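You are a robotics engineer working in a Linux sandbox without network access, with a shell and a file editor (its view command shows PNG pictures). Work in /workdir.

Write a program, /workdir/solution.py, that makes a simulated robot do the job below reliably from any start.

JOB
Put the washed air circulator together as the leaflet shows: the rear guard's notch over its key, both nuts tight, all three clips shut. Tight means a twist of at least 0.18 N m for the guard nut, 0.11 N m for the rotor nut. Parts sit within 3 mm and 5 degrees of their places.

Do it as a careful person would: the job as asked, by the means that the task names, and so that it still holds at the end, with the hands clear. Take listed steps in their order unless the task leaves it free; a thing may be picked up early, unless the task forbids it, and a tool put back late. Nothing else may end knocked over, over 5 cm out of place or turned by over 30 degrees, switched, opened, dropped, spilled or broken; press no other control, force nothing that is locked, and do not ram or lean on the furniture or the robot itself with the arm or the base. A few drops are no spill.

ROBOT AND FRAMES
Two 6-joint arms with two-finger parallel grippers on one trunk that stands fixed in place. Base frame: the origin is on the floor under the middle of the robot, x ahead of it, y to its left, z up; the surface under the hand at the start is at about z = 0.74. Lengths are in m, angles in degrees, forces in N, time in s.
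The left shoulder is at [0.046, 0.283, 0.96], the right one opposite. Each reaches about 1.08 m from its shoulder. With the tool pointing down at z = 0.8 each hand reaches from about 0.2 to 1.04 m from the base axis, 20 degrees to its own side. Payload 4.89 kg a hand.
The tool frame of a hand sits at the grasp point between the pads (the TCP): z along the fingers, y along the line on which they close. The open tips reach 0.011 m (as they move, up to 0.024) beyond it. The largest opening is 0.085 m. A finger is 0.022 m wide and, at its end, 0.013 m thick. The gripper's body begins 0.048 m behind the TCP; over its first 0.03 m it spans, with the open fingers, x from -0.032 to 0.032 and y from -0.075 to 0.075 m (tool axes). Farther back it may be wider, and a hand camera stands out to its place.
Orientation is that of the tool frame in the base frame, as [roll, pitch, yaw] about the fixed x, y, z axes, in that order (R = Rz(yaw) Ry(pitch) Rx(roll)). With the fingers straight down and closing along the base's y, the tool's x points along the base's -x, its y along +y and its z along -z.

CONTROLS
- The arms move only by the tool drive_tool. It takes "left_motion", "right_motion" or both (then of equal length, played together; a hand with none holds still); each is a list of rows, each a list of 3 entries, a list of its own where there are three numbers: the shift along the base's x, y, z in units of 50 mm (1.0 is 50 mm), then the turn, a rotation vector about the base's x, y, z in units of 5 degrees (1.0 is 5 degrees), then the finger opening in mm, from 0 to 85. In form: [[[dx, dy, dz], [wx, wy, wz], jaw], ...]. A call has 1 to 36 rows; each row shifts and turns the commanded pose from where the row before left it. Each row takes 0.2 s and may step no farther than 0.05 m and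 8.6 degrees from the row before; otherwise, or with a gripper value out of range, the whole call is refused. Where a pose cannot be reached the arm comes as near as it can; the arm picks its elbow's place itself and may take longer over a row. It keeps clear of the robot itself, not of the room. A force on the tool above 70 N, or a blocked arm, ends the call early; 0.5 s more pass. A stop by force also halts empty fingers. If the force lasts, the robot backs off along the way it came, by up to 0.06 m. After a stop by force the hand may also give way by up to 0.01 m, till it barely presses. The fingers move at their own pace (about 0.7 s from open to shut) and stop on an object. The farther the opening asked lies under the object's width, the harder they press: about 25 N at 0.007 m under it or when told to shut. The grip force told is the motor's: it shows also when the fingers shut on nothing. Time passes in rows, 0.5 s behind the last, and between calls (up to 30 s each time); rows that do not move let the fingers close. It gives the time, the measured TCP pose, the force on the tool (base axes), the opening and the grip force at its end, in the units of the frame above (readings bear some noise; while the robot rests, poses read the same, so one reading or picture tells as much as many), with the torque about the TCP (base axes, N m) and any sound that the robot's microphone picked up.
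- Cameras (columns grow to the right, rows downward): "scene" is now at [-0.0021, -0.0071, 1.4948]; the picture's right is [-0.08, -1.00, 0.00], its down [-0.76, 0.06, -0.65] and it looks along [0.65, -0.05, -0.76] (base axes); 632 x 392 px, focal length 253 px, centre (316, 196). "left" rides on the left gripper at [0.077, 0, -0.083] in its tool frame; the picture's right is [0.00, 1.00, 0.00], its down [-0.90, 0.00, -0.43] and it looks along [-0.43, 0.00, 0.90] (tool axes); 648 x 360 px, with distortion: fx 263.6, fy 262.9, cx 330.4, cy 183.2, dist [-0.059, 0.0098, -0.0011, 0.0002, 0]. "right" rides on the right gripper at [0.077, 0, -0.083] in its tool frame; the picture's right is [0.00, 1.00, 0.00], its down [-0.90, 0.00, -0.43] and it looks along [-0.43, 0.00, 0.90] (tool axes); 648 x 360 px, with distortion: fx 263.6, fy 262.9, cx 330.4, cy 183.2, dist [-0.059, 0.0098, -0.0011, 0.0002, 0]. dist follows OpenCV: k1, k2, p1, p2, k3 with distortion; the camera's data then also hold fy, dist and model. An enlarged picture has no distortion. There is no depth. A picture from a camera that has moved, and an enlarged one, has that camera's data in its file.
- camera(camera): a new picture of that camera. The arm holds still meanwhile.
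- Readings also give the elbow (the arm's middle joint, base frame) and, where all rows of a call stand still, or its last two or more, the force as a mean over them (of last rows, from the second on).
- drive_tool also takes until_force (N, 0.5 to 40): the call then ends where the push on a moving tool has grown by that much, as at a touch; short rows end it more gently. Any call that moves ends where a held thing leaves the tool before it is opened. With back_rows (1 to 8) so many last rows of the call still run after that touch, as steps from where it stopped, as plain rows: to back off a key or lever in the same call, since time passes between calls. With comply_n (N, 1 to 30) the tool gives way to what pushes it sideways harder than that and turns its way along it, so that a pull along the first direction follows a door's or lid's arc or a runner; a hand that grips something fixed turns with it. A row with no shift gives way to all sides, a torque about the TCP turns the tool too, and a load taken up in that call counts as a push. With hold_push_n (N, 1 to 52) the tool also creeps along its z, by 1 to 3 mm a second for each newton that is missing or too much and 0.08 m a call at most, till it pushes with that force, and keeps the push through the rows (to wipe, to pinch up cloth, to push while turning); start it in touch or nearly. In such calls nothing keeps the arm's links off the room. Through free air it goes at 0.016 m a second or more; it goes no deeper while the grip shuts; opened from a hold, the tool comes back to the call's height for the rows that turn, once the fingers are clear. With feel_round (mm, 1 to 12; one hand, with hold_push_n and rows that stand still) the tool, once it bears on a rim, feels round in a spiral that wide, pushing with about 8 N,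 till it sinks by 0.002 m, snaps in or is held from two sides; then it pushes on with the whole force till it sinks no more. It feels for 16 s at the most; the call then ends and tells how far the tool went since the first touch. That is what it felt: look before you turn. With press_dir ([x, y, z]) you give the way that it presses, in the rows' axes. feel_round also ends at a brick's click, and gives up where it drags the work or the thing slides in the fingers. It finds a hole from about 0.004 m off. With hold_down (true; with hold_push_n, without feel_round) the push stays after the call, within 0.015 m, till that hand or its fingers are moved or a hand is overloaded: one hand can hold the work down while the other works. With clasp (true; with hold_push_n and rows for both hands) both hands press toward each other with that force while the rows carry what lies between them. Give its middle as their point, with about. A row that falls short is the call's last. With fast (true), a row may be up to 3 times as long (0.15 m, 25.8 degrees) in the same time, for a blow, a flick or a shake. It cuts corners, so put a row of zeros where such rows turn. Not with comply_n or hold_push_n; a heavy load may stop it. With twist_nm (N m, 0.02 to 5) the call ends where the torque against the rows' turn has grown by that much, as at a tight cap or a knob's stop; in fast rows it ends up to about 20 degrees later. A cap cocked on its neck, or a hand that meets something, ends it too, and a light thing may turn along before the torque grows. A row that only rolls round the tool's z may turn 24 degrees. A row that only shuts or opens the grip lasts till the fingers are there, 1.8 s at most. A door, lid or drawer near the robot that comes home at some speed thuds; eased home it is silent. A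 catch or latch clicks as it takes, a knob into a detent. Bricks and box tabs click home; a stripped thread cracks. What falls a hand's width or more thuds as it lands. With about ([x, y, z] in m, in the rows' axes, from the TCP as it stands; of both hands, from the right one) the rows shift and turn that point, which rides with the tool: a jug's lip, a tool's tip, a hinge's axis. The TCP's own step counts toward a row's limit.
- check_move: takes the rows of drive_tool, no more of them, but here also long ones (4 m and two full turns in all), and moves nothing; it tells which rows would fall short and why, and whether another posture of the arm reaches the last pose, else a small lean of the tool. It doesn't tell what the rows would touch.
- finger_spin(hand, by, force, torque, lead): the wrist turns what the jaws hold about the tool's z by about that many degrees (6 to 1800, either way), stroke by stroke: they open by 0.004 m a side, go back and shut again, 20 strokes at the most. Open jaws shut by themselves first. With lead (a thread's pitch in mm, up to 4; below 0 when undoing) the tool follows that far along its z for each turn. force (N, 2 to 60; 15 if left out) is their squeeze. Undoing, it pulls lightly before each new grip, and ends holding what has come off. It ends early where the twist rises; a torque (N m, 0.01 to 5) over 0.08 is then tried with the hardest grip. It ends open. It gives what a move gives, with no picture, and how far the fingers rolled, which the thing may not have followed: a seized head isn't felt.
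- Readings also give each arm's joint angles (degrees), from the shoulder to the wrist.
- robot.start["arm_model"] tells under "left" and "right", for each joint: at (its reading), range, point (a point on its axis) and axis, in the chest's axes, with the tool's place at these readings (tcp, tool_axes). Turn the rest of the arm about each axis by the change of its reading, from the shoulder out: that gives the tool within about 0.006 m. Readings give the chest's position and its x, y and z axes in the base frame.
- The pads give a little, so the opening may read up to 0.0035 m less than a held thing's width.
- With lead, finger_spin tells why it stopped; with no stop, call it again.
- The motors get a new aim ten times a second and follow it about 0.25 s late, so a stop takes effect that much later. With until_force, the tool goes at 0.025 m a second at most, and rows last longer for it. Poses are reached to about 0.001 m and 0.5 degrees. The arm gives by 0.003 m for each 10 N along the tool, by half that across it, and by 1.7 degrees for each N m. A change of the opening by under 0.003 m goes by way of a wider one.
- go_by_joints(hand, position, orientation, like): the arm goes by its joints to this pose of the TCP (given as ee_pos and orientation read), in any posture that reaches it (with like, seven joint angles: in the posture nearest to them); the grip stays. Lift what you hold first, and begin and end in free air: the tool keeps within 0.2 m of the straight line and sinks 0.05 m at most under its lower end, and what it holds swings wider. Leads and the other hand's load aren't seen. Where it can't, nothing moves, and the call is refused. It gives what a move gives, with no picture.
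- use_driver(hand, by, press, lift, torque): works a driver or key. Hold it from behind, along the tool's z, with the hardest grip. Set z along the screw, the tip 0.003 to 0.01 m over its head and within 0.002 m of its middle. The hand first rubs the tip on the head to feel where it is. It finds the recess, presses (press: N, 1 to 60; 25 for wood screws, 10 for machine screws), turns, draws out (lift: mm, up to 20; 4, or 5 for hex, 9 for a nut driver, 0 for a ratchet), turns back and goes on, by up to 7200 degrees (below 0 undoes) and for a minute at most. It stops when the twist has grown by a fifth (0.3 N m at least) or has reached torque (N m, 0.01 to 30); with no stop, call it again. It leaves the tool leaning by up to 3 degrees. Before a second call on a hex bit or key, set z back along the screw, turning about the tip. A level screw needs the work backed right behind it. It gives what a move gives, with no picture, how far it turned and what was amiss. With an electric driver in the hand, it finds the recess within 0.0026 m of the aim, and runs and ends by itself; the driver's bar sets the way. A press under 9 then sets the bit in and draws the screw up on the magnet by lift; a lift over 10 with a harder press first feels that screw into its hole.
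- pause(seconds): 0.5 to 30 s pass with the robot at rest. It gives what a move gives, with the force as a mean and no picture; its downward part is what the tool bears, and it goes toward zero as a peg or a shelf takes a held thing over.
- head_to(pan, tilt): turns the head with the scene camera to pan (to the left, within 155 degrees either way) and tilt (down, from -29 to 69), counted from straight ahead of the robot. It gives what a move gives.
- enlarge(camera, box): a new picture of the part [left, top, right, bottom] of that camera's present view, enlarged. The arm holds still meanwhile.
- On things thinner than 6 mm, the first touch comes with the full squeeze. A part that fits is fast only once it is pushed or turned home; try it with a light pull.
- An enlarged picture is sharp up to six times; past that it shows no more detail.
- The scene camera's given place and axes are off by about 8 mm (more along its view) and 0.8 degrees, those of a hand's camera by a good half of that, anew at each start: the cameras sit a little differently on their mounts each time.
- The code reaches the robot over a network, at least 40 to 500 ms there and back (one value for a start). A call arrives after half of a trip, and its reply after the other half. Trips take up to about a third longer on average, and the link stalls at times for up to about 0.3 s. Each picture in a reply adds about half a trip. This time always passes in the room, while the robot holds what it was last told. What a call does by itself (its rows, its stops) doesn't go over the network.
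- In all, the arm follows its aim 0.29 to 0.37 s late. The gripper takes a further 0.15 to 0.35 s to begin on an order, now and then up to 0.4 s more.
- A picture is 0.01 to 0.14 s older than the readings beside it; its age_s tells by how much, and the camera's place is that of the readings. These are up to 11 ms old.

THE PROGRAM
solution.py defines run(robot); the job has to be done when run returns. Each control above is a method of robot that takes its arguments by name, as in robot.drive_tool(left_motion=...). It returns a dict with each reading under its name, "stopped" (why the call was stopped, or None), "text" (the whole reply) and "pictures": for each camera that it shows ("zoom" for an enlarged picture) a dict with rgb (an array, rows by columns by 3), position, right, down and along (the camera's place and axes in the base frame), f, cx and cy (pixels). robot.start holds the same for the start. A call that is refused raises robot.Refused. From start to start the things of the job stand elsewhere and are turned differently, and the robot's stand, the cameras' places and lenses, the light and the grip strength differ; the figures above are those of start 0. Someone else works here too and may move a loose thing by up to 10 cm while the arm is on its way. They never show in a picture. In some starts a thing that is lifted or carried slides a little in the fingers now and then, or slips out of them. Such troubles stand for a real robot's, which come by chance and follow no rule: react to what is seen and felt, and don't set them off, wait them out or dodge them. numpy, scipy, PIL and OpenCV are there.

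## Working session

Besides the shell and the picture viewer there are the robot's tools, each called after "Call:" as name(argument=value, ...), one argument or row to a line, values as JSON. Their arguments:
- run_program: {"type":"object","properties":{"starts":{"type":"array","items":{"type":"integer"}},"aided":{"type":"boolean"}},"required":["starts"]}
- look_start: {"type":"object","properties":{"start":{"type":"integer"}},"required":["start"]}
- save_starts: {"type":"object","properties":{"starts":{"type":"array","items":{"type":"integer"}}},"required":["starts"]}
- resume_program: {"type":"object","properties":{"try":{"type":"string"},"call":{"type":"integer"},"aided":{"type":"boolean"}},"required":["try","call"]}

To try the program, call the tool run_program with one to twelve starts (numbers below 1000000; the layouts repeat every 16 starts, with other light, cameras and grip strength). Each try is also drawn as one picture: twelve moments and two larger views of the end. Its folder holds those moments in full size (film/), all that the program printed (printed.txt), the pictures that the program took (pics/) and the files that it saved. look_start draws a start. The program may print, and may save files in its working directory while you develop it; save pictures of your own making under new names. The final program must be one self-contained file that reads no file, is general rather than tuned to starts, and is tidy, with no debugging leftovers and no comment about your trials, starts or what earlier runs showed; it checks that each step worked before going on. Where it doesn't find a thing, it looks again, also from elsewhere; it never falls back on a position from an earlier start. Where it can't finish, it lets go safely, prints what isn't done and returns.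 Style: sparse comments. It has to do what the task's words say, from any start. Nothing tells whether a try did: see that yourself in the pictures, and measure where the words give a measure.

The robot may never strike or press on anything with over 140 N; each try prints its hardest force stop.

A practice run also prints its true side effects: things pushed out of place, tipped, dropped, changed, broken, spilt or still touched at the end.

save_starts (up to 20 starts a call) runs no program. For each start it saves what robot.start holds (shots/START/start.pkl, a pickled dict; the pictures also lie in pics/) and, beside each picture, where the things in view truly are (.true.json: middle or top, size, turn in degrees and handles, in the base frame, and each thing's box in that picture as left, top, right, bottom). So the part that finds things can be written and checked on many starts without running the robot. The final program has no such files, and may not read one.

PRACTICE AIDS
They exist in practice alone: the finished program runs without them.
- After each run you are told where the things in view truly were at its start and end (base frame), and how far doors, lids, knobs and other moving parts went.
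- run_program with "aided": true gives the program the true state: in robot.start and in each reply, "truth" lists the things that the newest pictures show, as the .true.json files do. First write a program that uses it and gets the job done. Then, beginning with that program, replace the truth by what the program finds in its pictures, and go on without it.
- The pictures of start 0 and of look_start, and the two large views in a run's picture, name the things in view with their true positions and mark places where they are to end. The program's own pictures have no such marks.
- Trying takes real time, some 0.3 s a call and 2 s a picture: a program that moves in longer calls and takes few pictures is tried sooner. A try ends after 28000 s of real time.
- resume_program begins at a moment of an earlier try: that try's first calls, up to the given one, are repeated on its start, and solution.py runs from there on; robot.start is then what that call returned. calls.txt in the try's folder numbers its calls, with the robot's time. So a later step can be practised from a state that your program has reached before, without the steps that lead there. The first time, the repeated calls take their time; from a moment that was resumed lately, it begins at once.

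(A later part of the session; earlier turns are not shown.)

```bash
cd /workdir; cat dev/spy.py
```

```text
# ======== development spy
import pickle as _pk, time as _tm, traceback as _tb, base64 as _b64
_LOG=open('log.txt','w');_S=dict(n=0,clock=0,T={},k=0)
_NM={'motor':'circulator motor','rear guard':'rear wire guard','front guard':'front wire guard'}
np.set_printoptions(precision=1,suppress=True,linewidth=200)
def _log(*a):print(f"{_S['n']:4d} {_S['clock']:6.1f}",*a,file=_LOG,flush=True)
class _Robot:
    def __init__(s,r):
        s._r=r;s.start=r.start;s.Refused=r.Refused
    def __getattr__(s,name):
        f=getattr(s._r,name)
        def g(**k):
            _S['n']+=1;r=f(**k);_S['clock']=r.get('clock',_S['clock'])
            if name in('camera','enlarge'):_S['T']={t['name']:t for t in r.get('truth',[])}
            if 'out of reach' in r['text']:_log('!! TROUBLE short',[l for l in r['text'].split('\n') if 'out of reach' in l])
            if r.get('stopped') or r.get('heard') or name=='finger_spin' or 'hold_push_n' in k:
                h=k.get('hand') or ('left' if 'left_motion' in k else 'right')
                _log('     >',name,{a:b for a,b in k.items() if 'motion' not in a},str(r.get('stopped'))[:170],{a:b for a,b in r.items() if not a.startswith(('left','right','chest','head','text','pict','truth','clock','stopped'))},'z',r[h+'_ee_pos'][2],'gap',r[h+'_finger_gap'],'F',r[h+'_force'])
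            return r
        return g
def _vs(t):
    d=_S['T'].get(_NM.get(t.name,t.name))
    if not d or t.p is None:return ''
    c=t.p+t.R@np.array([-.0095*(t.name=='rear guard'),0,{'motor':.0845,'rear guard':.021}.get(t.name,t.height/2)])
    e=(c-d['centre'])*1e3
    if t.name=='rotor':e=e[2:]
    y=f" dyaw {wrap(t.yaw-d['yaw']+90):.1f}" if t.name in('motor','rear guard') else ''
    return f"| err {e} truetilt {d.get('tilt')}{y}"
def _ti(s,m):Exception.__init__(s,m);_log('!! TROUBLE',m)
Trouble.__init__=_ti
_fit=fit
def fit(*a,**k):
    r=_fit(*a,**k);_S['sh']=r[2];return r
_gauge=Thing.gauge
_feel=Arm.feel
def _fl(a):
    r=_feel(a);_log('     feel',r);return r
Arm.feel=_fl
def _g(self,view,*a,**k):
    p0,R0=self.p,self.R;t0=_tm.process_time();ok=_gauge(self,view,*a,**k)
    _log('   gauge',self.name,'HELD' if self.in_hand else '','ok' if ok else 'FAIL',(_S['sh']*100).astype(int),'p',(self.p-[0,0,TABLE])*1e3,'moved',(self.p-p0)*1e3,f'tilt {tilt_of(self.R):.1f}',_vs(self),f'{_tm.process_time()-t0:.1f}s')
    _pk.dump(dict(n=_S['n'],name=self.name,p0=p0,R0=R0,p=self.p,R=self.R,a=a,k=k,ok=ok,fix=view.camera.fix,grey=view.camera.grey,held=bool(self.in_hand),T=_S['T'],
        view={k:v for k,v in view.__dict__.items() if k not in('camera','layers','rgb')},open=np.packbits(view.layer('open')>.5)),open('gauges.pkl','ab'))
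    return ok
Thing.gauge=_g
def _wrap(name):
    f=getattr(Job,name)
    def g(self,*a,**k):
        _log(name,*[getattr(x,'name',x) for x in a if isinstance(x,(Thing,Arm,int,float,bool))])
        r=f(self,*a,**k)
        if name=='plan_grip':
            R=self.grip_poses(a[0],a[0].p,a[0].R)[1][r[2]];_log('   -> plan',r[1].name,f'lean {tilt_of(-R):.0f} cost {r[0]:.0f}')
        elif name=='calibrate':_log('   -> fix',a[0].camera.fix*1e3,_vs(self.motor))
        elif name in('candidates','stray_places'):_log('   ->',*[(p-[0,0,TABLE])*1e3 for p in r])
        elif name=='free_place':_log('   -> place',r[0]*1e3)
        elif isinstance(r,(bool,np.bool_)):_log('   ->',name,r)
        return r
    setattr(Job,name,g)
for _n in _WRAP:_wrap(_n)
def _state(job):
    return dict(things=[{k:v for k,v in t.__dict__.items()} for t in job.room.things],fan=[job.room.things.index(t) for t in job.fan],
        cams=[{k:(v if k!='first' else dict(v,rgb=None)) for k,v in a.camera.__dict__.items() if k!='arm'} for a in job.arms],arm=job.arms.index(job.arm),jaws=[a.jaw for a in job.arms],
        model=job.robot.start['arm_model'],n=_S['n'])
_steps=Job.steps
def _st(job):
    S=_steps(job);first=0
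    if _RESUME:
        D=_pk.loads(_b64.b64decode(_RESUME));first=D['i'];_S['n']=D['n']
        for t,d in zip(job.room.things,D['things']):t.__dict__.update(d)
        if job.motor.keyed_at is None:job.motor.keyed_at=job.motor.p
        for t in job.parts:
            if t.first_seen is None:t.first_seen=t.p
        job.fan=[job.room.things[i] for i in D['fan']];job.arm=job.arms[D['arm']]
        for a,d,j in zip(job.arms,D['cams'],D['jaws']):a.camera.__dict__.update(d);a.camera.first['rgb']=np.zeros((360,648,3),np.uint8);a.jaw=j
    job._S=S
    return S[first:_LAST]
_persist=Job.persist
def _ps(job,step,part=None):
    i=[k for k,x in enumerate(job._S) if x[1]==step and x[2] is part][0]
    _log('=====',i,job._S[i][0])
    if i==1 or i>3:
        job.arm.drive(job.arm.still(1));_pk.dump(dict(_state(job),i=i),open(f'state{i}.pkl','wb'))
    while _PUSH:
        n,d=_PUSH.pop(0);t=getattr(job,n);home=t.first_seen;t.first_seen=t.p+[*d,0];_log('#### PUSH',n,d)
        try:job.slide_back(t)
        except Trouble:pass
        t.first_seen=home
    if step==job.mount and part.name.replace(' ','_') in _FLIP:
        _log('#### FLIP',part.name);job.find(part);part.overturn()
        try:job.set_upright(part)
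        except Trouble:pass
    _persist(job,step,part)
Job.persist=_ps
_sk=Part.seek
def _s2(s,v):
    _pk.dump(dict(n=_S['n'],name=s.name,p=s.p,T=_S['T'],views=[dict(fix=w.camera.fix,grey=w.camera.grey,jpg=cv2.imencode('.png',w.rgb)[1],open=np.packbits(w.layer('open')>.5),view={k:x for k,x in w.__dict__.items() if k not in('camera','layers','rgb')}) for w in v]),open('seeks.pkl','ab')) if _S.setdefault('sk',[]).append(1) or len(_S['sk'])<9 else 0
    p=s.p;t=_tm.process_time();r=_sk(s,v);_log('   seek',s.name,len(v),r,(p-[0,0,TABLE])*1e3,'->',(s.p-[0,0,TABLE])*1e3,f'tilt {tilt_of(s.R):.1f}',s.R[:,2]*100,_vs(s),f'{_tm.process_time()-t:.1f}s');return r
Part.seek=_s2
_pl=Job.place
if _RESUME:TRIES=4+len(_DROPS)
def _p2(job,part):
    if _RAND and part.name not in _S and part.name[:_RAND[1]] in _RAND[0]:
        _S[part.name]=1;g=np.random.default_rng(int(part.p[0]*1e6));_DROPS.append((int(g.uniform(10,220)),int(g.uniform(0,360))))
    if not _DROPS:return _pl(job,part)
    r,a=_DROPS.pop(0);arm=job.arm;seat,R=job.seat_pose(part);R=R if part is job.rear else job.easiest_turn(seat,R@TURNS,job.fan)
    for a in range(int(a),int(a)+360,40):
        pose=arm.holding(job.motor.p+HOVER*UP+r/1e3*radial(a),R)
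        if np.isfinite(arm.cost(pose[0][None],pose[1][None],.02)[0]) and (r<120 or abs(wrap(a-bearing(part.home-job.motor.p)))<70):break
    _log('#### DROP',r,a);arm.travel(*pose)
    arm.grip(part.jaw+8);arm.drive(arm.still(3));arm.grip(0);raise Trouble('dropped on purpose')
Job.place=_p2
_et=Job.easiest_turn
def _e2(job,*a):
    r=_et(job,*a)
    if r is None:_log('   !! TROUBLE-ish no turn goes')
    return r
Job.easiest_turn=_e2
_ti2=Job.tighten
def _t2(job,nut):
    _ti2(job,nut)
    if not _TQ:return
    arm=job.approach(nut,(nut.p,nut.R),upright=True);arm.grip(0);out=[]
    for k in range(9):
        rows=[[[0,0,0],[0,0,-.14*(k>0)],0.]]+arm.still(1)
        v=[arm.read(job.robot.drive_tool(**{arm.name+'_motion':r}))[arm.name+'_ft_torque'][2] for r in (rows,arm.still(1),arm.still(1))]
        out.append(round(float(np.mean(v)),3))
    _log('#### TORQUE',nut.name,out);arm.aim=arm.p,arm.R;arm.grip(nut.jaw);job.retreat()
Job.tighten=_t2
_cs=RearGuard.clip_swing
def _h(s,v,a):
    r=_cs(s,v,a);h=s.p+s.R@spin(a)@CLIP_HINGE
    t=[x['now'] for k,x in _S['T'].items() if 'clip' in k and norm(x['pivot']-h)<.02]
    if len(v)>1 or (t and abs(t[0]-r)>20):_log('     swing',a,len(v),'views',r,'true',t)
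    return r
RearGuard.clip_swing=_h
_lf=Arm.lift
def _l2(a,rise):
    p=a.p;r=_lf(a,rise);c=a.clearance(a.p,a.R)
    if c<.012 or norm((a.p-p)[:2])>.005:_log('     lift',(a.p-p)*1e3,f'room {c*1e3:.1f}')
    return r
Arm.lift=_l2
_gr=Arm.grip
def _g2(a,j):
    _gr(a,j)
    if j<20:_log(f'     grip {j} gap {a.gap*1e3:.1f}')
Arm.grip=_g2
_rt=Arm.route
def _r(a,p,R):
    t=_tm.process_time();w=_rt(a,p,R);t=_tm.process_time()-t
    if t>1:_log(f'     route {len(w)} {t:.1f}s')
    return w
Arm.route=_r
_ll=Leaflet.locate
def _l(s,v):
    r=_ll(s,v);d=_S['T'].get('leaflet')
    _log('     leaflet',r,s.p*1e3 if r else '',((s.p+.0965*s.R[:,1]-d['centre'])[:2]*1e3,round(wrap(s.yaw-d['yaw']),1)) if d and r else '');return r
Leaflet.locate=_l
Job.steps=_st
_run=run
def run(robot):
    r=_Robot(robot)
    if _RESUME:
        D=_pk.loads(_b64.b64decode(_RESUME));r.start=dict(robot.start,arm_model=D['model'],pictures={n:dict(c['first'],rgb=np.zeros((360,648,3),np.uint8)) for n,c in zip(('left','right'),D['cams'])})
    try:_run(r)
    except Exception:
        _log(_tb.format_exc());print(_tb.format_exc()[-600:])
    _log('END')
```

```bash
cd /workdir; sed -n 308,412p src/e_job.py
```

```text
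        arm.move(p - 0.045 * R[:, 2], R)
        if not arm.move(p, R, step=0.004, until_force=3) and norm(arm.p - p) > 0.003:
            part.blocked.append(R)
            raise Trouble(f"the hand met something at the {part.name}")
        return arm

    def pick(self, part, target):
        arm = self.approach(part, target)
        arm.grip(0)
        if abs(arm.gap - part.width) > 0.004:
            raise Trouble(f"the fingers did not close on the {part.name}")
        arm.take(part)
        part.gripped_with = arm.R
        if not self.at_fan(part) and not self.is_astray(part):
            part.home = part.p
        if not (self.hover() if self.at_fan(part) else arm.lift(0.03)):
            raise Trouble(f"the {part.name} did not lift")
        self.check_hold()

    def hover(self):
        """Takes the load straight up off the fan."""
        arm = self.arm
        rise = max(TABLE + HOVER - arm.load.outline(0.0)[:, 2].min(), 0.005)
        return arm.move(arm.p + rise * UP, step=0.005, until_force=8)

    def retreat(self):
        arm = self.arm
        arm.move(arm.p - STAND_OFF * arm.R[:, 2], step=0.02)

    def let_go(self):
        arm = self.arm
        jaw = arm.load.jaw
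        arm.leave()
        arm.grip(jaw)
        self.retreat()

    def easiest_turn(self, p, axes, touching, change=0.0):
        """Of these turns of the load, the arm's easiest, if possible so far from the present one; None if none goes."""
        arm, part = self.arm, self.arm.load
        q, R = arm.holding(p, axes)
        swing = angle_between(R, arm.R)
        cost = self.grip_cost(arm, q, R, part.jaw, touching) + 0.3 * arm.cost(q + 0.03 * UP, R, 0, touching=touching)
        cost = cost + 0.03 * swing + 0.5 * np.maximum(change - swing, 0)
        return axes[cost.argmin()] if np.isfinite(cost.min()) else None

    def landing(self, place, R):
        """The load's pose for setting it down. If it has swung far in the fingers, the hand keeps its first lean."""
        part = self.arm.load
        p, R = place, self.easiest_turn(place, R @ TURNS, [part])
        if R is None:
            p, R = part.standing(place, part.gripped_with @ part.in_hand[1])
            R = self.easiest_turn(p + 0.015 * UP, TURNS @ R, [part])
        if R is None:
            self.unsafe_places.append(place)
            raise Trouble(f"the {part.name} cannot be set down")
        return p, R

    def set_down(self, place, R):
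        """Sets the load down on the table; at a new place it lets go only after a touch."""
        arm, part = self.arm, self.arm.load
        for _ in range(3):
            p, turned = self.landing(place, R)
            arm.travel(*arm.holding(p + 0.03 * UP, turned))
            self.check_hold()
            if part.R[:, 2] @ turned[:, 2] > np.cos(np.radians(4)):
                break
        if arm.move(arm.p + p - 0.005 * UP - part.p, step=0.003, until_force=3) and place is not part.home:
            self.unsafe_places.append(place)
            raise Trouble(f"no table was felt under the {part.name}")
        self.let_go()
        part.p, part.R = p, turned

    # ------------------------------------------------------------ making room

    def effort(self, part):
        """What it will cost to mount the part from where it lies, once the rear guard is on."""
        with self.rear.imagined_at(*self.seat_pose(self.rear)):
            return self.plan_grip(part, self.seat_pose(part))[0]

    def free_place(self, part):
        """A bare spot of the table from which the part is easy to mount."""
        chart = Chart(self.survey(), cell=0.01)
        bare = chart.score([("plain", disc(0, part.radius + 0.04, 0.0), 0, 0.95)])[::4, ::4] > 0.99
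        places = np.c_[chart.xy[::4, ::4][bare], np.full(bare.sum(), TABLE)]
        room = self.room.clearance(places[:, None] + 0.01 * UP, part.radius, [part], table=False)
        for unsafe in self.unsafe_places:
            room[norm(places - unsafe) < 0.1] = 0
        stretch = np.min([abs(norm(places - arm.base) - 0.65) for arm in self.arms], 0)
        rank = norm(places - self.motor.p) + 2 * stretch - 3 * np.minimum(room, 0.12)
        for place in places[np.argsort(np.where(room > 0.03, rank, np.inf))[:min(12, (room > 0.03).sum())]]:
            with part.imagined_at(place, spin(part.yaw)):
                if self.effort(part) < 0.6 * AWKWARD:
                    return part.p, part.R
        raise Trouble(f"there is no free place for the {part.name}")

    def move_leaflet(self, goal):
        leaflet = self.leaflet
        for _ in range(3):
            if norm(goal - leaflet.p) < 0.012:
                return
            points, axes = leaflet.grips()
            costs = np.array([self.grip_cost(arm, points, axes, 60, [leaflet]) for arm in self.arms])
            if not np.isfinite(costs.min()):
                break
            side, flip = np.unravel_index(costs.argmin(), costs.shape)
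```

```bash
cd /workdir; cat src/a_base.py src/c_arm.py
```

```text
"""Assembles the air circulator: rear guard, guard nut, rotor, rotor nut, front guard, clips."""
import contextlib
import itertools

import cv2
import numpy as np
from scipy import ndimage
from scipy.spatial import ConvexHull
from scipy.spatial.transform import Rotation

TABLE = 0.74
UP = np.array([0.0, 0.0, 1.0])
TOOL_DOWN = np.diag([-1.0, 1.0, -1.0])


class Trouble(Exception):
    """A step did not work."""


# ---------------------------------------------------------------- geometry

def turn(vector):
    return Rotation.from_rotvec(vector).as_matrix()


def spin(degrees):
    return turn(np.multiply.outer(np.radians(degrees), UP))


TURNS = spin(np.arange(0.0, 360.0, 5.0))


def radial(degrees):
    a = np.radians(degrees)
    return np.stack([np.cos(a), np.sin(a), np.zeros_like(a)], -1)


def bearing(v):
    return np.degrees(np.arctan2(v[..., 1], v[..., 0]))


def wrap(degrees, period=360.0):
    return (degrees + period / 2) % period - period / 2


def norm(v):
    return np.linalg.norm(v, axis=-1)


def unit(v):
    return v / np.maximum(norm(v), 1e-9)[..., None]


def dot(a, b):
    return (a * b).sum(-1)


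def grid(*axes):
    return np.array(list(itertools.product(*axes)), float).T


def tool_axes(yaw, lean=0.0, toward=0.0):
    """Fingers down and turned by yaw, then tipped by lean so that they point toward a bearing."""
    yaw, lean, toward = np.broadcast_arrays(yaw, lean, toward)
    return turn(np.radians(lean)[..., None] * radial(toward - 90.0)) @ spin(yaw) @ TOOL_DOWN


def tipping(axis):
    """Rotation vector that takes the vertical to this axis."""
    side = np.cross(UP, axis)
    return unit(side) * np.arctan2(norm(side), axis[2])


def angle_between(a, b):
    return np.degrees(np.arccos(np.clip(((a * b).sum((-1, -2)) - 1) / 2, -1, 1)))


def tilt_of(axes):
    return np.degrees(np.arccos(np.clip(axes[2, 2], -1, 1)))


def yaw_of(axes):
    return bearing((turn(-tipping(axes[:, 2])) @ axes)[:, 0])


def on_table(p):
    return np.append(p[:2], TABLE)


def fingertip(gap):
    """How far the fingertips reach beyond the TCP at this opening."""
    return np.interp(gap, [0.028, 0.044, 0.065, 0.085], [0.0237, 0.022, 0.018, 0.011])
# ---------------------------------------------------------------- arms

def finger_balls(gap):
    tip, half = fingertip(gap), gap / 2
    balls = [(x, half + 0.0065, tip - z, 0.007) for x in (-0.005, 0.005) for z in (0.007, 0.018, 0.03)]
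    balls += [(0.0, half + 0.014, tip - 0.045, 0.016), (0.0, half / 2 + 0.025, tip - 0.06, 0.018),
              (0.0, 0.067, -0.038, 0.012)]
    return np.array(balls + [(x, -y, z, r) for x, y, z, r in balls])


HAND_BALLS = np.array(
    [(x, y, -0.066, 0.02) for x in (-0.014, 0.014) for y in (-0.055, -0.025, 0.0, 0.025, 0.055)]
    + [(0.0, 0.0, -z, 0.043) for z in (0.1, 0.135, 0.17, 0.21, 0.26)]
    + [(x, y, z, 0.027) for x in (-0.022, 0.022) for y in (-0.024, 0.024) for z in (-0.1, -0.13)]
    + [(-0.034, 0.0, -0.095, 0.028), (0.082, 0.0, -0.094, 0.03), (0.055, 0.0, -0.125, 0.025)])


class Arm:
    """One arm: readings, reach, clearance and guarded moves."""

    def __init__(self, robot, name, room):
        self.robot, self.name, self.room = robot, name, room
        self.side = 1 if name == "left" else -1
        start = robot.start
        self.base = np.add(start["chest position"], start["arm_model"][name]["point"][0])
        self.rest = np.array([self.base[0] + 0.36, self.base[1], TABLE + 0.44])
        self.load = None
        self.read(start)
        self.aim = self.p, self.R
        self.jaw = min(85.0, 1000 * self.gap)
        self.camera = Camera(self, start["pictures"][name])

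    def read(self, reply):
        self.p = np.array(reply[self.name + "_ee_pos"], float)
        self.R = Rotation.from_euler("xyz", reply[self.name + "_orientation"], degrees=True).as_matrix()
        self.gap = reply[self.name + "_finger_gap"]
        self.force = np.array(reply.get(self.name + "_mean force", reply[self.name + "_force"]), float)
        self.stopped = reply["stopped"] or ("it fell short" if "out of reach" in reply["text"] else None)
        if self.load:
            p, R = self.load.in_hand
            self.load.p, self.load.R = self.p + self.R @ p, self.R @ R
        return reply

    def take(self, part):
        """From here on the part's pose follows the hand."""
        self.load = part
        part.in_hand = self.R.T @ (part.p - self.p), self.R.T @ part.R

    def leave(self):
        self.load.in_hand = None
        self.load = None

    def holding(self, p, R):
        """The tool's pose that gives the load this pose."""
        own_p, own_R = self.load.in_hand
        axes = R @ own_R.T
        return p - axes @ own_p, axes

    def heading(self, point):
        d = point - self.base
        return bearing(d) + self.side * np.degrees(np.arcsin(np.clip(0.1333 / norm(d[..., :2]), -1, 1)))

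    def posture(self, p, R):
        """Spare reach, wrist roll, and balls (centres, radii) round the forearm and wrist."""
        z = R[..., 2]
        wrist = p - 0.242 * z
        heading = self.heading(wrist)
        ahead, out = radial(heading), self.side * radial(heading + 90.0)
        link = unit(np.cross(z, out * self.side))
        knuckle = wrist - 0.0997 * link
        end = knuckle + 0.1333 * out
        span = end - self.base
        length = norm(span)
        rise = np.arctan2(span[..., 2], dot(span, ahead))
        rise = rise + np.arccos(np.clip((length ** 2 + 0.425 ** 2 - 0.392 ** 2) / (0.85 * length), -1, 1))
        elbow = self.base + 0.425 * (ahead * np.cos(rise)[..., None] + UP * np.sin(rise)[..., None])
        roll = np.degrees(np.arctan2(dot(np.cross(link, R[..., 0]), z), -dot(link, R[..., 0])))
        balls = [end + (elbow - end) * t for t in np.linspace(0, 0.9, 7)]
        balls += [end + 0.025 * out, end - 0.06 * out, knuckle - 0.025 * link, knuckle + 0.04 * link]
        off_trunk, off_other = knuckle[..., 0] - 0.19, norm((wrist - self.rest * [1, -1, 1])[..., :2]) - 0.24
        spare = np.min([0.817 - length, length - 0.2, off_trunk, off_other], 0)
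        return spare, roll, np.stack(balls, -2), np.full(len(balls), 0.048)

    def clearance(self, p, R, gap=None, touching=(), with_load=True):
        """Least distance to the room. Fingers and load may touch the table and the things named."""
        _, _, centres, radii = self.posture(p, R)

        def placed(balls):
            return p[..., None, :] + np.einsum("...ij,nj->...ni", R, balls[:, :3])

        skip = [self.load] if self.load else []
        least = self.room.clearance(np.concatenate([centres, placed(HAND_BALLS)], -2),
                                    np.r_[radii, HAND_BALLS[:, 3]], skip)
        front = finger_balls(self.gap if gap is None else gap)
        if self.load and with_load:
            front = np.vstack([front, self.load.balls_in_hand()])
        near = self.room.clearance(placed(front), front[:, 3], skip + list(touching), table=not touching)
        return np.minimum(least, near)

    def cost(self, p, R, need=0.004, **kwargs):
        """How awkward these poses are; infinite where out of reach or too near to something."""
        spare, roll, _, _ = self.posture(p, R)
        room, within = np.zeros(spare.shape), (spare > 0.004) & (abs(roll) < 168)
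        room[within] = self.clearance(p[within], R[within], **kwargs)
        cost = 1500 * np.maximum(0.03 - spare, 0) + 800 * np.maximum(0.025 - room, 0)
        cost = cost + 0.02 * abs(roll) + 0.5 * np.maximum(abs(roll) - 150, 0)
        return np.where(room > need, cost, np.inf)

    def _angles(self, p, R):
        """Lean as a rotation vector, and yaw unwrapped to suit the wrist's roll."""
        lean = tipping(-R[:, 2])
        yaw = bearing(-(turn(-lean) @ R)[:, 0])
        about = self.heading(p - 0.242 * R[:, 2]) + self.posture(p, R)[1]
        return lean, about + wrap(yaw - about)

    def line(self, start, goal, step=0.04, ease=False):
        (p0, R0), (p1, R1) = start, goal
        (lean0, yaw0), (lean1, yaw1) = self._angles(p0, R0), self._angles(p1, R1)
        swing = abs(yaw1 - yaw0) + np.degrees(norm(lean1 - lean0))
        rows = max(norm(p1 - p0) / step, swing / 8.0, 1e-3)
        n = int(np.ceil(rows * (1.3 if ease and rows > 1 else 1.0)))
        t = np.arange(1, n + 1) / n
        if ease:
            t = t - 0.28 * np.sin(2 * np.pi * t) / (2 * np.pi)
        axes = turn(lean0 + np.outer(t, lean1 - lean0)) @ spin(yaw0 + t * (yaw1 - yaw0)) @ TOOL_DOWN
        return p0 + np.outer(t, p1 - p0), axes

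    def _rows(self, points, axes):
        shifts = np.diff(np.vstack([self.aim[0], points]), axis=0) / 0.05
        before = np.concatenate([self.aim[1][None], axes[:-1]])
        turns = Rotation.from_matrix(axes @ before.transpose(0, 2, 1)).as_rotvec(degrees=True) / 5
        return [[s.tolist(), w.tolist(), self.jaw] for s, w in zip(shifts, turns)]

    def still(self, rows):
        return [[[0, 0, 0], [0, 0, 0], self.jaw]] * rows

    def drive(self, rows, **options):
        for i in range(0, len(rows), 36):
            self.read(self.robot.drive_tool(**{self.name + "_motion": rows[i:i + 36]}, **options))
            if self.stopped:
                self.aim = self.p, self.R
                break
        return not self.stopped

    def follow(self, points, axes, settle=0, **options):
        """Rows count from the commanded pose, about which the measured one scatters."""
        done = self.drive(self._rows(points, axes) + self.still(settle), **options)
        trust = 0.15 if done and norm(self.p - points[-1]) < 0.007 and angle_between(self.R, axes[-1]) < 3 else 1.0
        off = Rotation.from_matrix(self.R @ axes[-1].T).as_rotvec()
        self.aim = points[-1] + trust * (self.p - points[-1]), turn(trust * off) @ axes[-1]
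        return done

    def move(self, p, R=None, step=0.03, settle=0, **options):
        """Straight move; False if something stopped it."""
        goal = (np.array(p, float), self.aim[1] if R is None else R)
        return self.follow(*self.line(self.aim, goal, step, not options), settle, **options)

    def feel_in(self):
        self.drive(self.still(3), hold_push_n=6, feel_round=3, press_dir=[0, 0, -1])
        self.aim = self.p, self.R

    def slide(self, shift):
        """Moves level while pressing down lightly."""
        rows = self._rows(*self.line(self.aim, (self.aim[0] + shift, self.aim[1]), 0.004))
        self.drive(self.still(2) + rows, hold_push_n=4, press_dir=[0, 0, -1])
        self.aim = self.p, self.R

    def spin(self, **options):
        """True if the twist rose to the torque asked for."""
        self.read(self.robot.finger_spin(hand=self.name, **options))
        self.aim = self.p, self.R
        return "rose to the torque" in (self.stopped or "")

    def holds(self):
        return self.gap > self.load.width - 0.004

    def feel(self):
        self.drive(self.still(5))
        return self.force

    def grip(self, jaw):
        self.jaw = float(jaw)
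        self.drive(self.still(1))

    def _raised(self, p, R, height):
        via = np.array([p[0], p[1], max(p[2], height)])
        while self.posture(via, R)[0] < 0.01 and norm(via - self.base) > 0.4:
            via = via - 0.005 * radial(bearing(via - self.base))
        return via if via[2] > p[2] else p, R

    def _advance(self, start, goal, need):
        """The last clear pose within reach on the straight way from start; the goal itself if all is clear."""
        points, axes = self.line(start, goal, 0.012)
        spare, roll, _, _ = self.posture(points, axes)
        least = min(0.002, self.posture(*self.aim)[0] - 0.001)
        good = np.cumprod((spare > least) & (abs(roll) < 173) & (self.clearance(points, axes) >= need(points))).sum()
        return goal if good == len(points) else (points[good - 1], axes[good - 1]) if good else start

    def _is_clear(self, way, need):
        return all(self._advance(a, b, need) is b for a, b in zip(way, way[1:]))

    def _plain_ways(self, start, goal):
        yield [start, goal]
        for back in (0.0, 0.08):
            ends = [(p - back * R[:, 2], R) for p, R in (start, goal)]
            for height in np.arange(TABLE + 0.1, TABLE + 0.52, 0.04):
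                way = [start, ends[0], *(self._raised(*end, height) for end in ends), ends[1], goal]
                yield [start] + [b for a, b in zip(way, way[1:]) if b is goal or norm(b[0] - a[0]) > 1e-6]

    def _winding_ways(self, start, goal, need):
        """Ways through two random trees that grow from both ends."""
        random = np.random.default_rng(0)
        trees = [[start]], [[goal]]
        for i in range(240):
            tree = trees[i % 2]
            branch = tree[random.integers(len(tree))]
            aim = branch[-1][0] + random.normal(0.04 * UP, 0.06), turn(random.normal(0, 0.15, 3)) @ branch[0][1]
            tip = self._advance(branch[-1], aim, need)
            if norm(tip[0] - branch[-1][0]) > 0.01:
                tree.append(branch + [tip])
                other = max(trees[1 - i % 2], key=lambda b: 2 * b[-1][0][2] - norm(b[-1][0] - tip[0]))
                if self._is_clear([tip, other[-1]], need):
                    way = tree[-1] + other[::-1]
                    yield self._shortened(way[::-1] if i % 2 else way, need)

    def _shortened(self, way, need):
        if len(way) < 3:
            return way
        far = next((k for k in range(len(way) - 1, 1, -1) if self._is_clear([way[0], way[k]], need)), 1)
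        return way[:1] + self._shortened(way[far:], need)

    def route(self, p, R):
        """Poses along a way to this pose that keeps clear of the room, the more so the farther from its ends."""
        start, goal = self.aim, (p, R)
        if self.posture(p, R)[0] < 0:
            raise Trouble(f"the {self.name} arm does not reach so far")
        ends = [(end[0], self.clearance(*end) - 0.002) for end in (start, goal)]
        if ends[1][1] < -0.015:
            raise Trouble(f"there is no room for the {self.name} arm")
        for margin in (0.022, 0.014, 0.008):
            def need(points, margin=margin):
                near = [room + 12 * margin * np.maximum(norm(points - end) - 0.012, 0) for end, room in ends]
                return np.minimum(margin, np.minimum(*near))

            for way in itertools.chain(self._plain_ways(start, goal), self._winding_ways(start, goal, need)):
                if self._is_clear(way, need):
                    return way
        raise Trouble(f"there is no clear way for the {self.name} arm")

    def travel(self, p, R, jaw=None, settle=1):
        if jaw is not None:
            self.jaw = float(jaw)
        way, legs = self.route(np.array(p, float), R), []
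        for leg in zip(way, way[1:]):
            room = self.clearance(*self.line(*leg, 0.012)).min()
            legs.append(self.line(*leg, np.clip(room, 0.012, 0.025 if self.load else 0.045), True))
        if not self.follow(*map(np.concatenate, zip(*legs)), settle):
            raise Trouble(f"the {self.name} arm was stopped: {self.stopped}")

    def lift(self, rise):
        """Raises the load off the table, slantwise where that keeps the hand clearer."""
        slant, way = grid((0, 0.25, 0.5, 0.75, 1), range(0, 360, 30))
        points = self.p + np.multiply.outer((0.25, 0.5, 0.75, 1), rise * (UP + slant[:, None] * radial(way)))
        axes = np.broadcast_to(self.R, points.shape + (3,))
        room = np.minimum(self.clearance(points, axes, touching=[self.load]), 0.015).mean(0)
        outward = self.room.overhang(self.load.p + points[-1] - self.p)
        best = (room - 0.002 * slant - 0.05 * outward - (self.posture(points[-1], axes[-1])[0] < 0.002)).argmax()
        return self.move(points[-1, best], step=0.012, settle=1)

    def park(self):
        if norm(self.p - self.rest) > 0.02:
            self.travel(self.rest, tool_axes(0.0), jaw=85, settle=0)

    def sight(self, target, spot, yaws=range(-180, 180, 30), leans=range(0, 56, 5), ways=(-60, -30, 0, 30, 60)):
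        """Cheapest pose that brings the target to this spot of the tool frame, with its cost; a load stays level."""
        yaw, lean, toward = grid(yaws, leans, ways)
        heading = self.heading(target)
        R = tool_axes(heading + yaw, lean, heading + toward)
        if self.load:
            R = R @ TOOL_DOWN @ self.load.in_hand[1].T
        p = target - R @ spot
        cost = self.cost(p, R, need=0.015) + lean + 0.01 * abs(toward) + 0.04 * angle_between(R, self.R)
        cost = cost + 25 * self.room.blockers(p + R @ self.camera.mount_p, target)
        if self.load:
            carried = p + R @ self.load.in_hand[0]
            cost = cost + 100 * norm((carried - self.load.p)[:, :2]) + 800 * self.room.overhang(carried)
        best = cost.argmin()
        return cost[best], p[best], R[best]
```

```bash
cd /workdir; cat src/d_parts.py
```

```text
# ---------------------------------------------------------------- the things on the table

GUARD_SEAT = 0.105
SHAFT_TOP = 0.169
OVERTURN = np.diag([1.0, -1.0, -1.0])
CLIP_TURNS = (0, 120, 240)
CLIP_HINGE = np.array([0.096, 0.0, 0.036])
CLIP_SHAPE = [box_corners((-0.001, 0.0235), (-0.0075, 0.0075), (-0.002, 0.001)),
              box_corners((0.013, 0.0155), (-0.0075, 0.0075), (0.0, 0.009))]
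BLADE = np.array([(18.1, -32.0, 3.6), (24.6, -41.7, 3.3), (36.5, -50.3, 3.7), (51.4, -48.2, 4.8), (64.9, -34.5, 6.7),
                  (70.3, -21.5, 8.9), (73.2, -6.9, 11.1), (69.7, 10.2, 13.7), (59.8, 17.4, 14.6),
                  (46.1, 13.9, 14.8), (27.3, 5.0, 14.9)]) / 1000


def sector(radii, bearings, z):
    r, a = grid(radii, bearings)
    return r[:, None] * radial(a) + z * UP


def thrice(points):
    return np.vstack([points @ spin(t).T for t in CLIP_TURNS])


class Thing:
    """A thing's pose (the middle of its underside) and its shape as upright cylinders (x, y, radius, low, high)."""
    name = ""
    solids = ()
    edges = ()
    template = ()
    marks = ()
    proof = ()
    least_share = 0.0

    def __init__(self):
        self.p, self.R = None, np.eye(3)
        self.in_hand = None
        self.blocked = []
        solids = np.array(self.solids)
        self.radius, self.height = (norm(solids[:, :2]) + solids[:, 2]).max(), solids[:, 4].max()

    @property
    def yaw(self):
        return yaw_of(self.R)

    @contextlib.contextmanager
    def imagined_at(self, p, R):
        kept, self.p, self.R = (self.p, self.R), p, R
        try:
            yield
        finally:
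            self.p, self.R = kept

    def distance(self, points):
        q = ((points - self.p) @ self.R)[..., None, :]
        solids = np.array(self.solids)
        side = norm(q[..., :2] - solids[:, :2]) - solids[:, 2]
        above = np.maximum(solids[:, 3] - q[..., 2], q[..., 2] - solids[:, 4])
        outside = np.hypot(np.maximum(side, 0), np.maximum(above, 0))
        return (outside + np.minimum(np.maximum(side, above), 0)).min(-1)

    def hulls(self, margin=0.0):
        out = radial(np.arange(0, 360, 20.0))
        return [self.p + np.vstack([(x, y, z) + (r + margin) * out for z in (low, high)]) @ self.R.T
                for x, y, r, low, high in self.solids]

    def balls_in_hand(self):
        p, R = self.in_hand
        balls = []
        for x, y, r, low, high in self.solids:
            size = min(r, (high - low) / 2)
            rim = (r - size) * radial(np.arange(0, 360, 24.0 if r > 0.04 else 90.0)) + (x, y, (low + high) / 2)
            balls.append(np.c_[p + rim @ R.T, np.full(len(rim), size)])
        return np.vstack(balls)

    def outline(self, margin=0.008):
        return np.vstack(self.hulls(margin) + [h + margin * UP for h in self.hulls()])

    def merit(self, shares):
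        """How well the outlines that tell this thing from others were found; 1 is enough."""
        shares = shares[:len(self.proof)]
        return shares @ self.proof if shares.min() >= self.least_share else 0.0

    def find_turn(self, views, swing=180.0):
        """Turns the model, by swing at most, to where its marks show best."""
        if not self.marks:
            return
        turns = spin(np.arange(-swing, swing + 0.1, 1.5))
        total = 0
        for weight, layer, points in self.marks:
            places = self.p + points @ (self.R @ turns).swapaxes(1, 2)
            values = np.hstack([view.seen(layer, places) for view in views])
            seen = np.maximum(np.isfinite(values).sum(1), 0.3 * values.shape[1])
            total = total + weight * np.nansum(values, 1) / seen
        self.R = self.R @ turns[ndimage.gaussian_filter1d(total, 1.5).argmax()]

    def gauge(self, view, play, doubt, frame=np.eye(3), pivot=None, swing=15.0):
        """Refines the pose from a close view; False, with the pose unchanged, if the thing isn't there.

        play gives how far the thing may have shifted along the frame's axes and turned about them at the pivot.
        """
        p, R = self.p, self.R
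        pivot = p if pivot is None else pivot
        steps = [0.001] * 3 + [0.0015 / self.radius] * 3
        moves = grid(*[step * np.arange(-round(x / step), round(x / step) + 1) for x, step in zip(play, steps)]).T
        turns = turn(moves[:, 3:] @ frame.T)
        swept = sweep([view], self.edges, p, R, pivot + moves[:, :3] @ frame.T + turns @ (p - pivot), turns @ R)
        for (self.p, self.R), reach in ((swept, 0.004), ((p, R), 0.016)):
            self.find_turn([view], swing)
            self.p, self.R, shares, _ = fit([view], self.edges, self.p, self.R, doubt, reach, frame=frame)
            if self.merit(shares) >= 1:
                return True
        self.p, self.R = p, R
        return False


class Part(Thing):
    """A thing to be mounted. Heights are those of its underside above the table."""
    width = grip_low = entry = rest = seat = 0.0
    home = first_seen = gripped_with = None
    turns = TURNS
    tilts = (15, 30)
    fan_doubt = LOOSE
    hold_play = (0.006, 0, 0.01, 0, 0.25, 0)
    hold_doubt = np.array([0.005, 0.001, 0.005, 0.01, 0.05, 0.05])

    @property
    def is_small(self):
        return self.radius < 0.03

    @property
    def jaw(self):
        return 1000 * self.width + 18

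    def standing(self, place, R):
        """The pose in which the part, so turned, touches the table over this place."""
        with self.imagined_at(place, R):
            return place + (TABLE - self.outline(0.0)[:, 2].min()) * UP, R

    def grips(self):
        """Tool poses in the part's frame, and how much each is disliked."""
        lean, yaw = grid(range(0, 51, 5), (0, 180))
        R = tool_axes(yaw, lean, 0.0)
        shift, angle = np.minimum(0.0004 * lean, 0.006), np.radians(lean)
        tip = np.c_[shift * np.cos(angle), 0 * lean, self.grip_low + 0.011 * np.sin(angle)]
        return tip - fingertip(self.width) * R[..., 2], R, lean

    def seek(self, views):
        """Fits the part, which may lie askew, about its present place; False if it isn't there."""
        own = self.template[0][1].mean(0)
        shifts = grid(*[np.arange(-0.015, 0.016, 0.003)] * 3).T

        def fitted(p, R, reach):
            with self.imagined_at(p, R):
                self.find_turn(views)
                p, R, shares, _ = fit(views, self.edges, p, self.R, LOOSE, reach, frame=self.R)
            sunk = p[2] + min(0.0, self.height * R[2, 2]) < TABLE - 0.008
            return 0.0 if sunk else self.merit(shares), p, R

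        fits = []
        for tilt, way in [(0, 0), *itertools.product(self.tilts, range(0, 360, 45))]:
            R = turn(np.radians(tilt) * radial(way))
            p = self.p + own - R @ own
            if self.is_small:
                p = sweep(views, self.edges, p, R, p + shifts, np.tile(R, (len(shifts), 1, 1)), 0.0012)[0]
            fits.append(fitted(p, R, 0.004 if self.is_small else 0.016))
        merit, p, R = fitted(*max(fits, key=lambda found: found[0])[1:], 0.004)
        if merit > 0.8:
            self.p, self.R = p, R
        return merit > 0.8


class Motor(Thing):
    """Its x axis points to the key."""
    name = "motor"
    solids = [(0, 0, 0.075, 0, 0.02), (0, 0, 0.05, 0, 0.106), (0, 0, 0.014, 0.106, SHAFT_TOP)]
    boss = [(0.0139, 0.1061), (0.0135, 0.1227)]
    edges = [ring([(0.0739, 0.002), (0.075, 0.0132)], "green"), ring(boss, "not green"),
             ring([(0.007, 0.128)], "light", samples=36, reach=0.002)]
    proof = (1.0, 1.0)
    key = strip([(0.0148, -0.0026, 0.1055), (0.019, -0.0026, 0.1055), (0.019, 0.0026, 0.1055),
                 (0.0148, 0.0026, 0.1055)], "red", spacing=0.0008, thick=0.002, reach=0.003)
    template = [("teal", disc(0, 0.07, 0.012), 0, 1), ("teal", disc(0.02, 0.036, 0.105), 0, 1),
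                ("not teal", disc(0.085, 0.11, 0.0), 0, 1)]
    spot = np.array([0.0, 0.0, 0.16])
    keyed_at = None

    def find_key(self, views):
        turns = spin(np.arange(0.0, 360.0, 1.5))
        places = self.p + sector((0.0155, 0.017, 0.0185), (-7, -3.5, 0, 3.5, 7), 0.1065) @ turns.swapaxes(1, 2)
        R = turns[sum(np.nansum(view.seen("orange", places), 1) for view in views).argmax()]
        facing = [v for v in views if abs(wrap(bearing(v.position - self.p) - yaw_of(R))) < 115]
        if not facing:
            return False
        _, R, shares, _ = fit(facing, [self.key], self.p, R, ON_TABLE * [0.005, 0.005, 1, 1, 1, 1], 0.003)
        if shares[0] > 0.4:
            self.R, self.keyed_at = R, self.p
        return shares[0] > 0.4

    def knows_key(self):
        """Whether the motor still stands where its key was measured."""
        return norm(self.p - self.keyed_at) < 0.004


class RearGuard(Part):
    """Its x axis points to the notch and to one clip."""
    name = "rear guard"
    solids = [(0, 0, 0.092, 0.014, 0.042), (0, 0, 0.066, 0, 0.014)]
    solids += [(-0.096, y, 0.017, 0.031, 0.04) for y in (-0.01, 0.01)]
    solids += [(*0.107 * radial(t)[:2], 0.016, 0.032, 0.048) for t in CLIP_TURNS]
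    rim = [ring([(0.0913, 0.0343), (0.0918, 0.0423)], "light"),
           ring([(0.0861, 0.0355), (0.0856, 0.0391), (0.089, 0.042)], "light", inner=True, reach=0.003, weight=0.5)]
    plate = [ring([(0.0392, 0.0025), (0.0398, 0.0039)], "light"),
             ring([(0.0166, 0.002), (0.0145, 0.0038)], "light", inner=True, samples=48, reach=0.004)]
    clips = [strip([(a, y, 0.0355), (b, y, 0.0355)], "shade", CLIP_TURNS, 0.0012, 0.0025, reach=0.004)
             for a, b, y in ((0.101, 0.11, -0.0075), (0.11, 0.101, 0.0075))]
    edges = rim + plate + clips
    template = [("white", disc(0.018, 0.038, 0.003), 0, 0.9), ("white", disc(0.084, 0.092, 0.04), 0.1, 0.5),
                ("not white", disc(0.048, 0.075, 0.02), 0, 0.8), ("plain", disc(0.1, 0.115, 0.02), 0.1, 0.7)]
    marks = [(2, "dark", thrice(sector((0.1, 0.103, 0.108, 0.114), (-3, 0, 3), 0.038))),
             (-2, "dark", thrice(sector((0.1, 0.103, 0.108, 0.114), (-10, -8, 8, 10), 0.038))),
             (1, "teal", sector((0.104, 0.106, 0.108), np.arange(172, 189, 2), 0.035)),
             (-1, "teal", sector((0.097, 0.1, 0.114, 0.117), np.arange(174, 187, 2), 0.035)),
             (-1, "white", sector((0.0165, 0.018), (-6, 0, 6), 0.002))]
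    on_motor = [("white", disc(0.084, 0.092, 0.146), 0, 0.5), ("teal", disc(0.05, 0.07, 0.012), 0, 0.5),
                ("not white", disc(0.1, 0.115, 0.146), 0.1, 0.8)]
    spot = np.array([0.01, 0.0, 0.21])
    proof = (1.2, 0.5)
    width, entry, rest, seat = 0.0065, 0.125, GUARD_SEAT, GUARD_SEAT
    turns = TURNS[:1]
    flats = np.array([[0.028, 0.0, 0.004]])
    hold_play = (0, 0, 0.004, 0.3, 0.12, 0)
    hold_doubt = LOOSE

    def grips(self):
        """The rim is pinched between the clips and the handle, with the fingers along the basket's wall."""
        at, flip = grid([a for a in range(0, 360, 6) if abs(wrap(a, 120)) >= 24 and abs(a - 180) >= 30], (90, -90))
        R = tool_axes(at + flip, 18.0, at + 180)
        return 0.088 * radial(at) + 0.0385 * UP - 0.006 * R[..., 2], R, 0.2 * (60 - abs(wrap(at, 120)))

    def follow_clips(self, view, swing):
        self.find_turn([view], swing)
        self.R = fit([view], self.clips, self.p, self.R, ON_TABLE * [0.005, 0.005, 1, 1, 1, 1], 0.003)[1]

    def clip_swing(self, views, angle):
        """How far the clip at this angle is swung up, by its dark silhouette: 0 is open, 90 is shut."""
        def match(swing):
            hulls = [self.p + (CLIP_HINGE + piece @ turn([0, np.radians(swing), 0])) @ (self.R @ spin(angle)).T
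                     for piece in CLIP_SHAPE]
            return sum((v.covered(hulls) * (v.layer("dark") - 0.5) * v.layer("open")).sum() / v.focal[0] ** 2
                       for v in views)

        return max(range(0, 91, 10), key=match)

    def is_hooked(self, view, angle):
        """Whether the dark hook of this clip lies over the front guard's light flange."""
        hook, beside = (view.seen("light", self.p + sector((0.0885, 0.089), np.add(angle, turns), 0.049) @ self.R.T)
                        for turns in ((-2, -1, 0, 1, 2), (-10, -9, -8, 8, 9, 10)))
        if np.isnan(hook).mean() > 0.5 or np.isnan(beside).all():
            raise Trouble("a clip is hidden")
        return np.nanmedian(hook) < 0.7 * np.nanmedian(beside)


class Nut(Part):
    spot = np.array([0.0, 0.0, 0.1])
    tilts = (25, 60, 90)
    fan_doubt = LEVEL

    def grips(self):
        """From the top and, for a nut that has tumbled, from the side or the underside."""
        lean, yaw = grid((70, 90), (0, 180))
        R = tool_axes(yaw, lean, 0.0)
        aside = self.height / 2 * UP + (0.006 - fingertip(self.width)) * R[..., 2], R, lean
        p, R, dislike = map(np.concatenate, zip(super().grips(), aside))
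        return np.r_[p, p @ OVERTURN + self.height * UP], np.r_[R, OVERTURN @ R], np.r_[dislike, dislike]

    def overturn(self):
        self.p, self.R = self.p + self.height * self.R[:, 2], self.R @ OVERTURN


class GuardNut(Nut):
    """Its two faces look alike, but the thread takes only one way up."""
    name = "guard nut"
    solids = [(0, 0, 0.0235, 0, 0.015)]
    edges = [ring([(0.0227, 0.015)], "shade", either_way=True),
             ring([(0.01455, 0.015)], "shade", inner=True, either_way=True),
             ring([(0.0231, 0.0), (0.0229, 0.015)], "shade", weight=0.5)]
    template = [("dark", disc(0, 0.021, 0.008), 0, 0.8), ("not dark", disc(0.032, 0.045, 0.0), 0, 1),
                ("plain", disc(0.032, 0.05, 0.0), 0, 0.9)]
    proof = (0.7, 1.0)
    width, grip_low = 0.045, 0.0045
    flats = np.array([[0.0, 0.0, 0.015]])
    pitch, twist = 1.5, 0.21
    hold_play = (0.006, 0, 0.01, 0, 0, 0)
    entry, rest, seat = 0.125, 0.1165, 0.1085

    def gauge(self, view, *args, **kwargs):
        from_below = dot(view.position - self.p, self.R[:, 2]) < 0
        if from_below:
            self.overturn()
        found = super().gauge(view, *args, **kwargs)
        if from_below:
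            self.overturn()
        return found

    def seek(self, views):
        axis = self.R[:, 2]
        found = super().seek(views)
        if dot(axis, self.R[:, 2]) < 0:
            self.overturn()
        return found


class Rotor(Part):
    name = "rotor"
    solids = [(0, 0, 0.073, 0, 0.016), (0, 0, 0.018, 0, 0.028)]
    edges = [strip(BLADE, "red", CLIP_TURNS),
             ring([(0.0044, 0.028)], "light", inner=True, samples=24, reach=0.003, weight=2)]
    template = [("orange", disc(0, 0.022, 0.018), 0, 0.9), ("orange", disc(0.035, 0.068, 0.01), 0, 0.5),
                ("not orange", disc(0.08, 0.1, 0.01), 0, 1), ("plain", disc(0.08, 0.1, 0.0), 0.2, 0.8)]
    marks = [(1, "orange", thrice(sector((0.035, 0.05, 0.06), np.arange(-52, 13, 4), 0.01))),
             (-1, "orange", thrice(sector((0.035, 0.05, 0.06), np.arange(22, 57, 4), 0.01)))]
    spot = np.array([0.0, 0.0, 0.12])
    proof = (1.8,)
    width, grip_low = 0.0352, 0.017
    flats = np.vstack([thrice(sector((0.055,), (-30, -15, 0), 0.008)), (0, 0, 0.028)])
    entry, rest, seat = SHAFT_TOP, 0.128, 0.128


class RotorNut(Nut):
    name = "rotor nut"
    solids = [(0, 0, 0.0145, 0, 0.021)]
    edges = [ring([(0.014, 0.0003), (0.0138, 0.0171), (0.0116, 0.0206)], "cream")]
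    template = [("white", disc(0, 0.012, 0.016), 0, 0.7), ("not white", disc(0.022, 0.034, 0.016), 0, 1),
                ("plain", disc(0.025, 0.042, 0.0), 0, 0.9)]
    proof = (1.5,)
    width, grip_low = 0.0275, 0.006
    flats = np.array([[0.0, 0.0, 0.021]])
    pitch, twist = 1.25, 0.15
    hold_play = (0, 0, 0.006, 0, 0, 0)
    hold_doubt = np.array([0.0003, 0.001, 0.005, 1e-4, 1e-4, 0.05])
    entry, rest, seat = SHAFT_TOP, 0.1638, 0.156
    bore = ring([(0.0042, 0.021)], "light", inner=True, samples=24, either_way=True)

    def gauge(self, view, *args, **kwargs):
        found = super().gauge(view, *args, **kwargs)
        if found and not self.in_hand and tilt_of(self.R) < 8:
            if trace(view, self.bore, self.p, self.R, 0.002)[3].sum() > 16:
                self.overturn()
        return found


class FrontGuard(Part):
    name = "front guard"
    solids = [(0, 0, 0.092, 0, 0.022), (0, 0, 0.078, 0.02, 0.044), (0, 0, 0.022, 0.044, 0.059)]
    edges = [ring([(0.0904, 0.005), (0.0917, 0.0111)], "light", reach=0.004),
             ring([(0.0219, 0.0443), (0.0216, 0.0562), (0.0194, 0.059)], "green")]
    template = [("teal", disc(0, 0.018, 0.056), 0, 0.8), ("not teal", disc(0.032, 0.06, 0.05), 0, 1),
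                ("white", disc(0.082, 0.091, 0.012), 0.1, 0.5), ("not white", disc(0.1, 0.115, 0.01), 0.1, 0.8)]
    spot = np.array([0.005, 0.0, 0.16])
    proof, least_share = (1.2, 1.2), 0.2
    width, grip_low = 0.0424, 0.047
    flats = sector((0.0912,), range(0, 360, 15), 0.011)
    entry, rest, seat = 0.147, 0.1413, 0.1413


class Hazard(Thing):
    """The space in which a part that fell on the fan may be lying."""
    solids = [(0, 0, 0.15, 0, 0.25)]


def on_board(across, up):
    """Points of the leaflet's leaning face."""
    x, v = grid(across, up)
    return np.c_[x, 0.505 * v, 0.863 * v]


class Leaflet(Thing):
    """Its origin is the middle of its lower front edge; y points to its back."""
    name = "leaflet"
    solids = [(0, 0.1, 0.235, 0, 0.265)]
    home = None
    corners = np.vstack([box_corners((-0.21, 0.21), (0, 0.193), (0,)),
                         box_corners((-0.21, 0.21), (0.155, 0.193), (0.265,))])
    edges = [strip(on_board((-0.21, 0.21), (0.002,)), "light", spacing=0.01),
             strip(on_board((0.21,), (0.002, 0.3)), "light", spacing=0.01),
             strip(on_board((-0.21,), (0.3, 0.002)), "light", spacing=0.01)]
    across = np.arange(-0.2, 0.201, 0.02)
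    template = [("white", on_board(across, (0.012,)), 0, 0.7),
                ("white", on_board(across, (0.135,)), 0.2, 0.6),
                ("plain", box_corners(across, (-0.015, -0.03), (0,)), 0, 0.8),
                ("not white", box_corners((-0.235, -0.25), (0, 0.015), (0.01,)), 0.2, 1),
                ("not white", box_corners((0.235, 0.25), (0, 0.015), (0.01,)), 0.2, 1),
                ("teal", on_board((-0.17, -0.157, -0.144), (0.166,)), 0.2, 0.6),
                ("teal", on_board((0.03, 0.045, 0.06), (0.038,)), 0.2, 0.6)]

    def distance(self, points):
        x, y, z = np.moveaxis((points - self.p) @ self.R, -1, 0)
        section = np.max([0.505 * z - 0.863 * y, -y, y - 0.193, z - 0.265], 0)
        end = abs(x) - 0.21
        return np.hypot(np.maximum(section, 0), np.maximum(end, 0)) + np.minimum(np.maximum(section, end), 0)

    def hulls(self, margin=0.0):
        grown = self.corners + margin * np.sign(self.corners - [0, 0.1, 0]) * [1, 0.3, 1]
        return [self.p + grown @ self.R.T]

    def locate(self, views):
        chart = Chart(views, cell=0.01)
        score, yaw = max((chart.score(self.template, yaw).max(), yaw) for yaw in range(0, 360, 4))
        if score < 0.12:
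            return False
        _, p = chart.peaks(chart.score(self.template, yaw), 1)[0]
        self.p, self.R = fit(views, self.edges, p, spin(yaw), reach=0.016, finest=0.004)[:2]
        return True

    def grips(self):
        """Tool poses that pinch the middle of the top edge."""
        R = self.R @ tool_axes(np.array([0.0, 180.0]), 30.0, -90.0)
        return np.tile(self.p + self.R @ [0.0, 0.147, 0.252], (2, 1)), R


class Room:
    """The table and what is known to stand on it."""

    def __init__(self):
        self.things = []
        self.borders = None

    def mark_table(self, points):
        """The table is known to reach at least as far as these points."""
        self.borders = ConvexHull(np.array(points)[:, :2]).equations

    def overhang(self, points):
        return np.maximum((points[..., :2] @ self.borders[:, :2].T + self.borders[:, 2]).max(-1), 0)

    def placed(self, skip=()):
        return [t for t in self.things if t.p is not None and t.in_hand is None and t not in skip]

    def clearance(self, centres, radii, skip=(), table=True):
        distance = centres[..., 2] - TABLE if table else np.ones(centres.shape[:-1])
        for thing in self.placed(skip):
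            distance = np.minimum(distance, thing.distance(centres))
        return (distance - radii).min(-1)

    def blockers(self, eyes, target):
        """How many things lie between each eye and the target, other than those at the target itself."""
        points = target + (eyes - target)[:, None] * np.linspace(0.1, 1, 19)[:, None]
        return sum(t.distance(points).min(1) < 0.012 for t in self.placed() if t.distance(target) > 0.012)


def table_colour(views, centre):
    """The commonest colour on the table round this point."""
    pixels = []
    for view in views:
        uv = view.project(centre + disc(0.09, 0.15, -centre[2] + TABLE)[::5])
        column, row = uv[view.sample("open", uv) > 0.99].astype(int).T
        pixels.append(view.rgb[row, column])
    pixels = np.vstack(pixels).astype(float)
    colour = np.median(pixels, 0)
    for _ in range(4):
        colour = np.median(pixels[norm(pixels / colour - 1) <= np.percentile(norm(pixels / colour - 1), 60)], 0)
    return colour.astype(np.float32)
```

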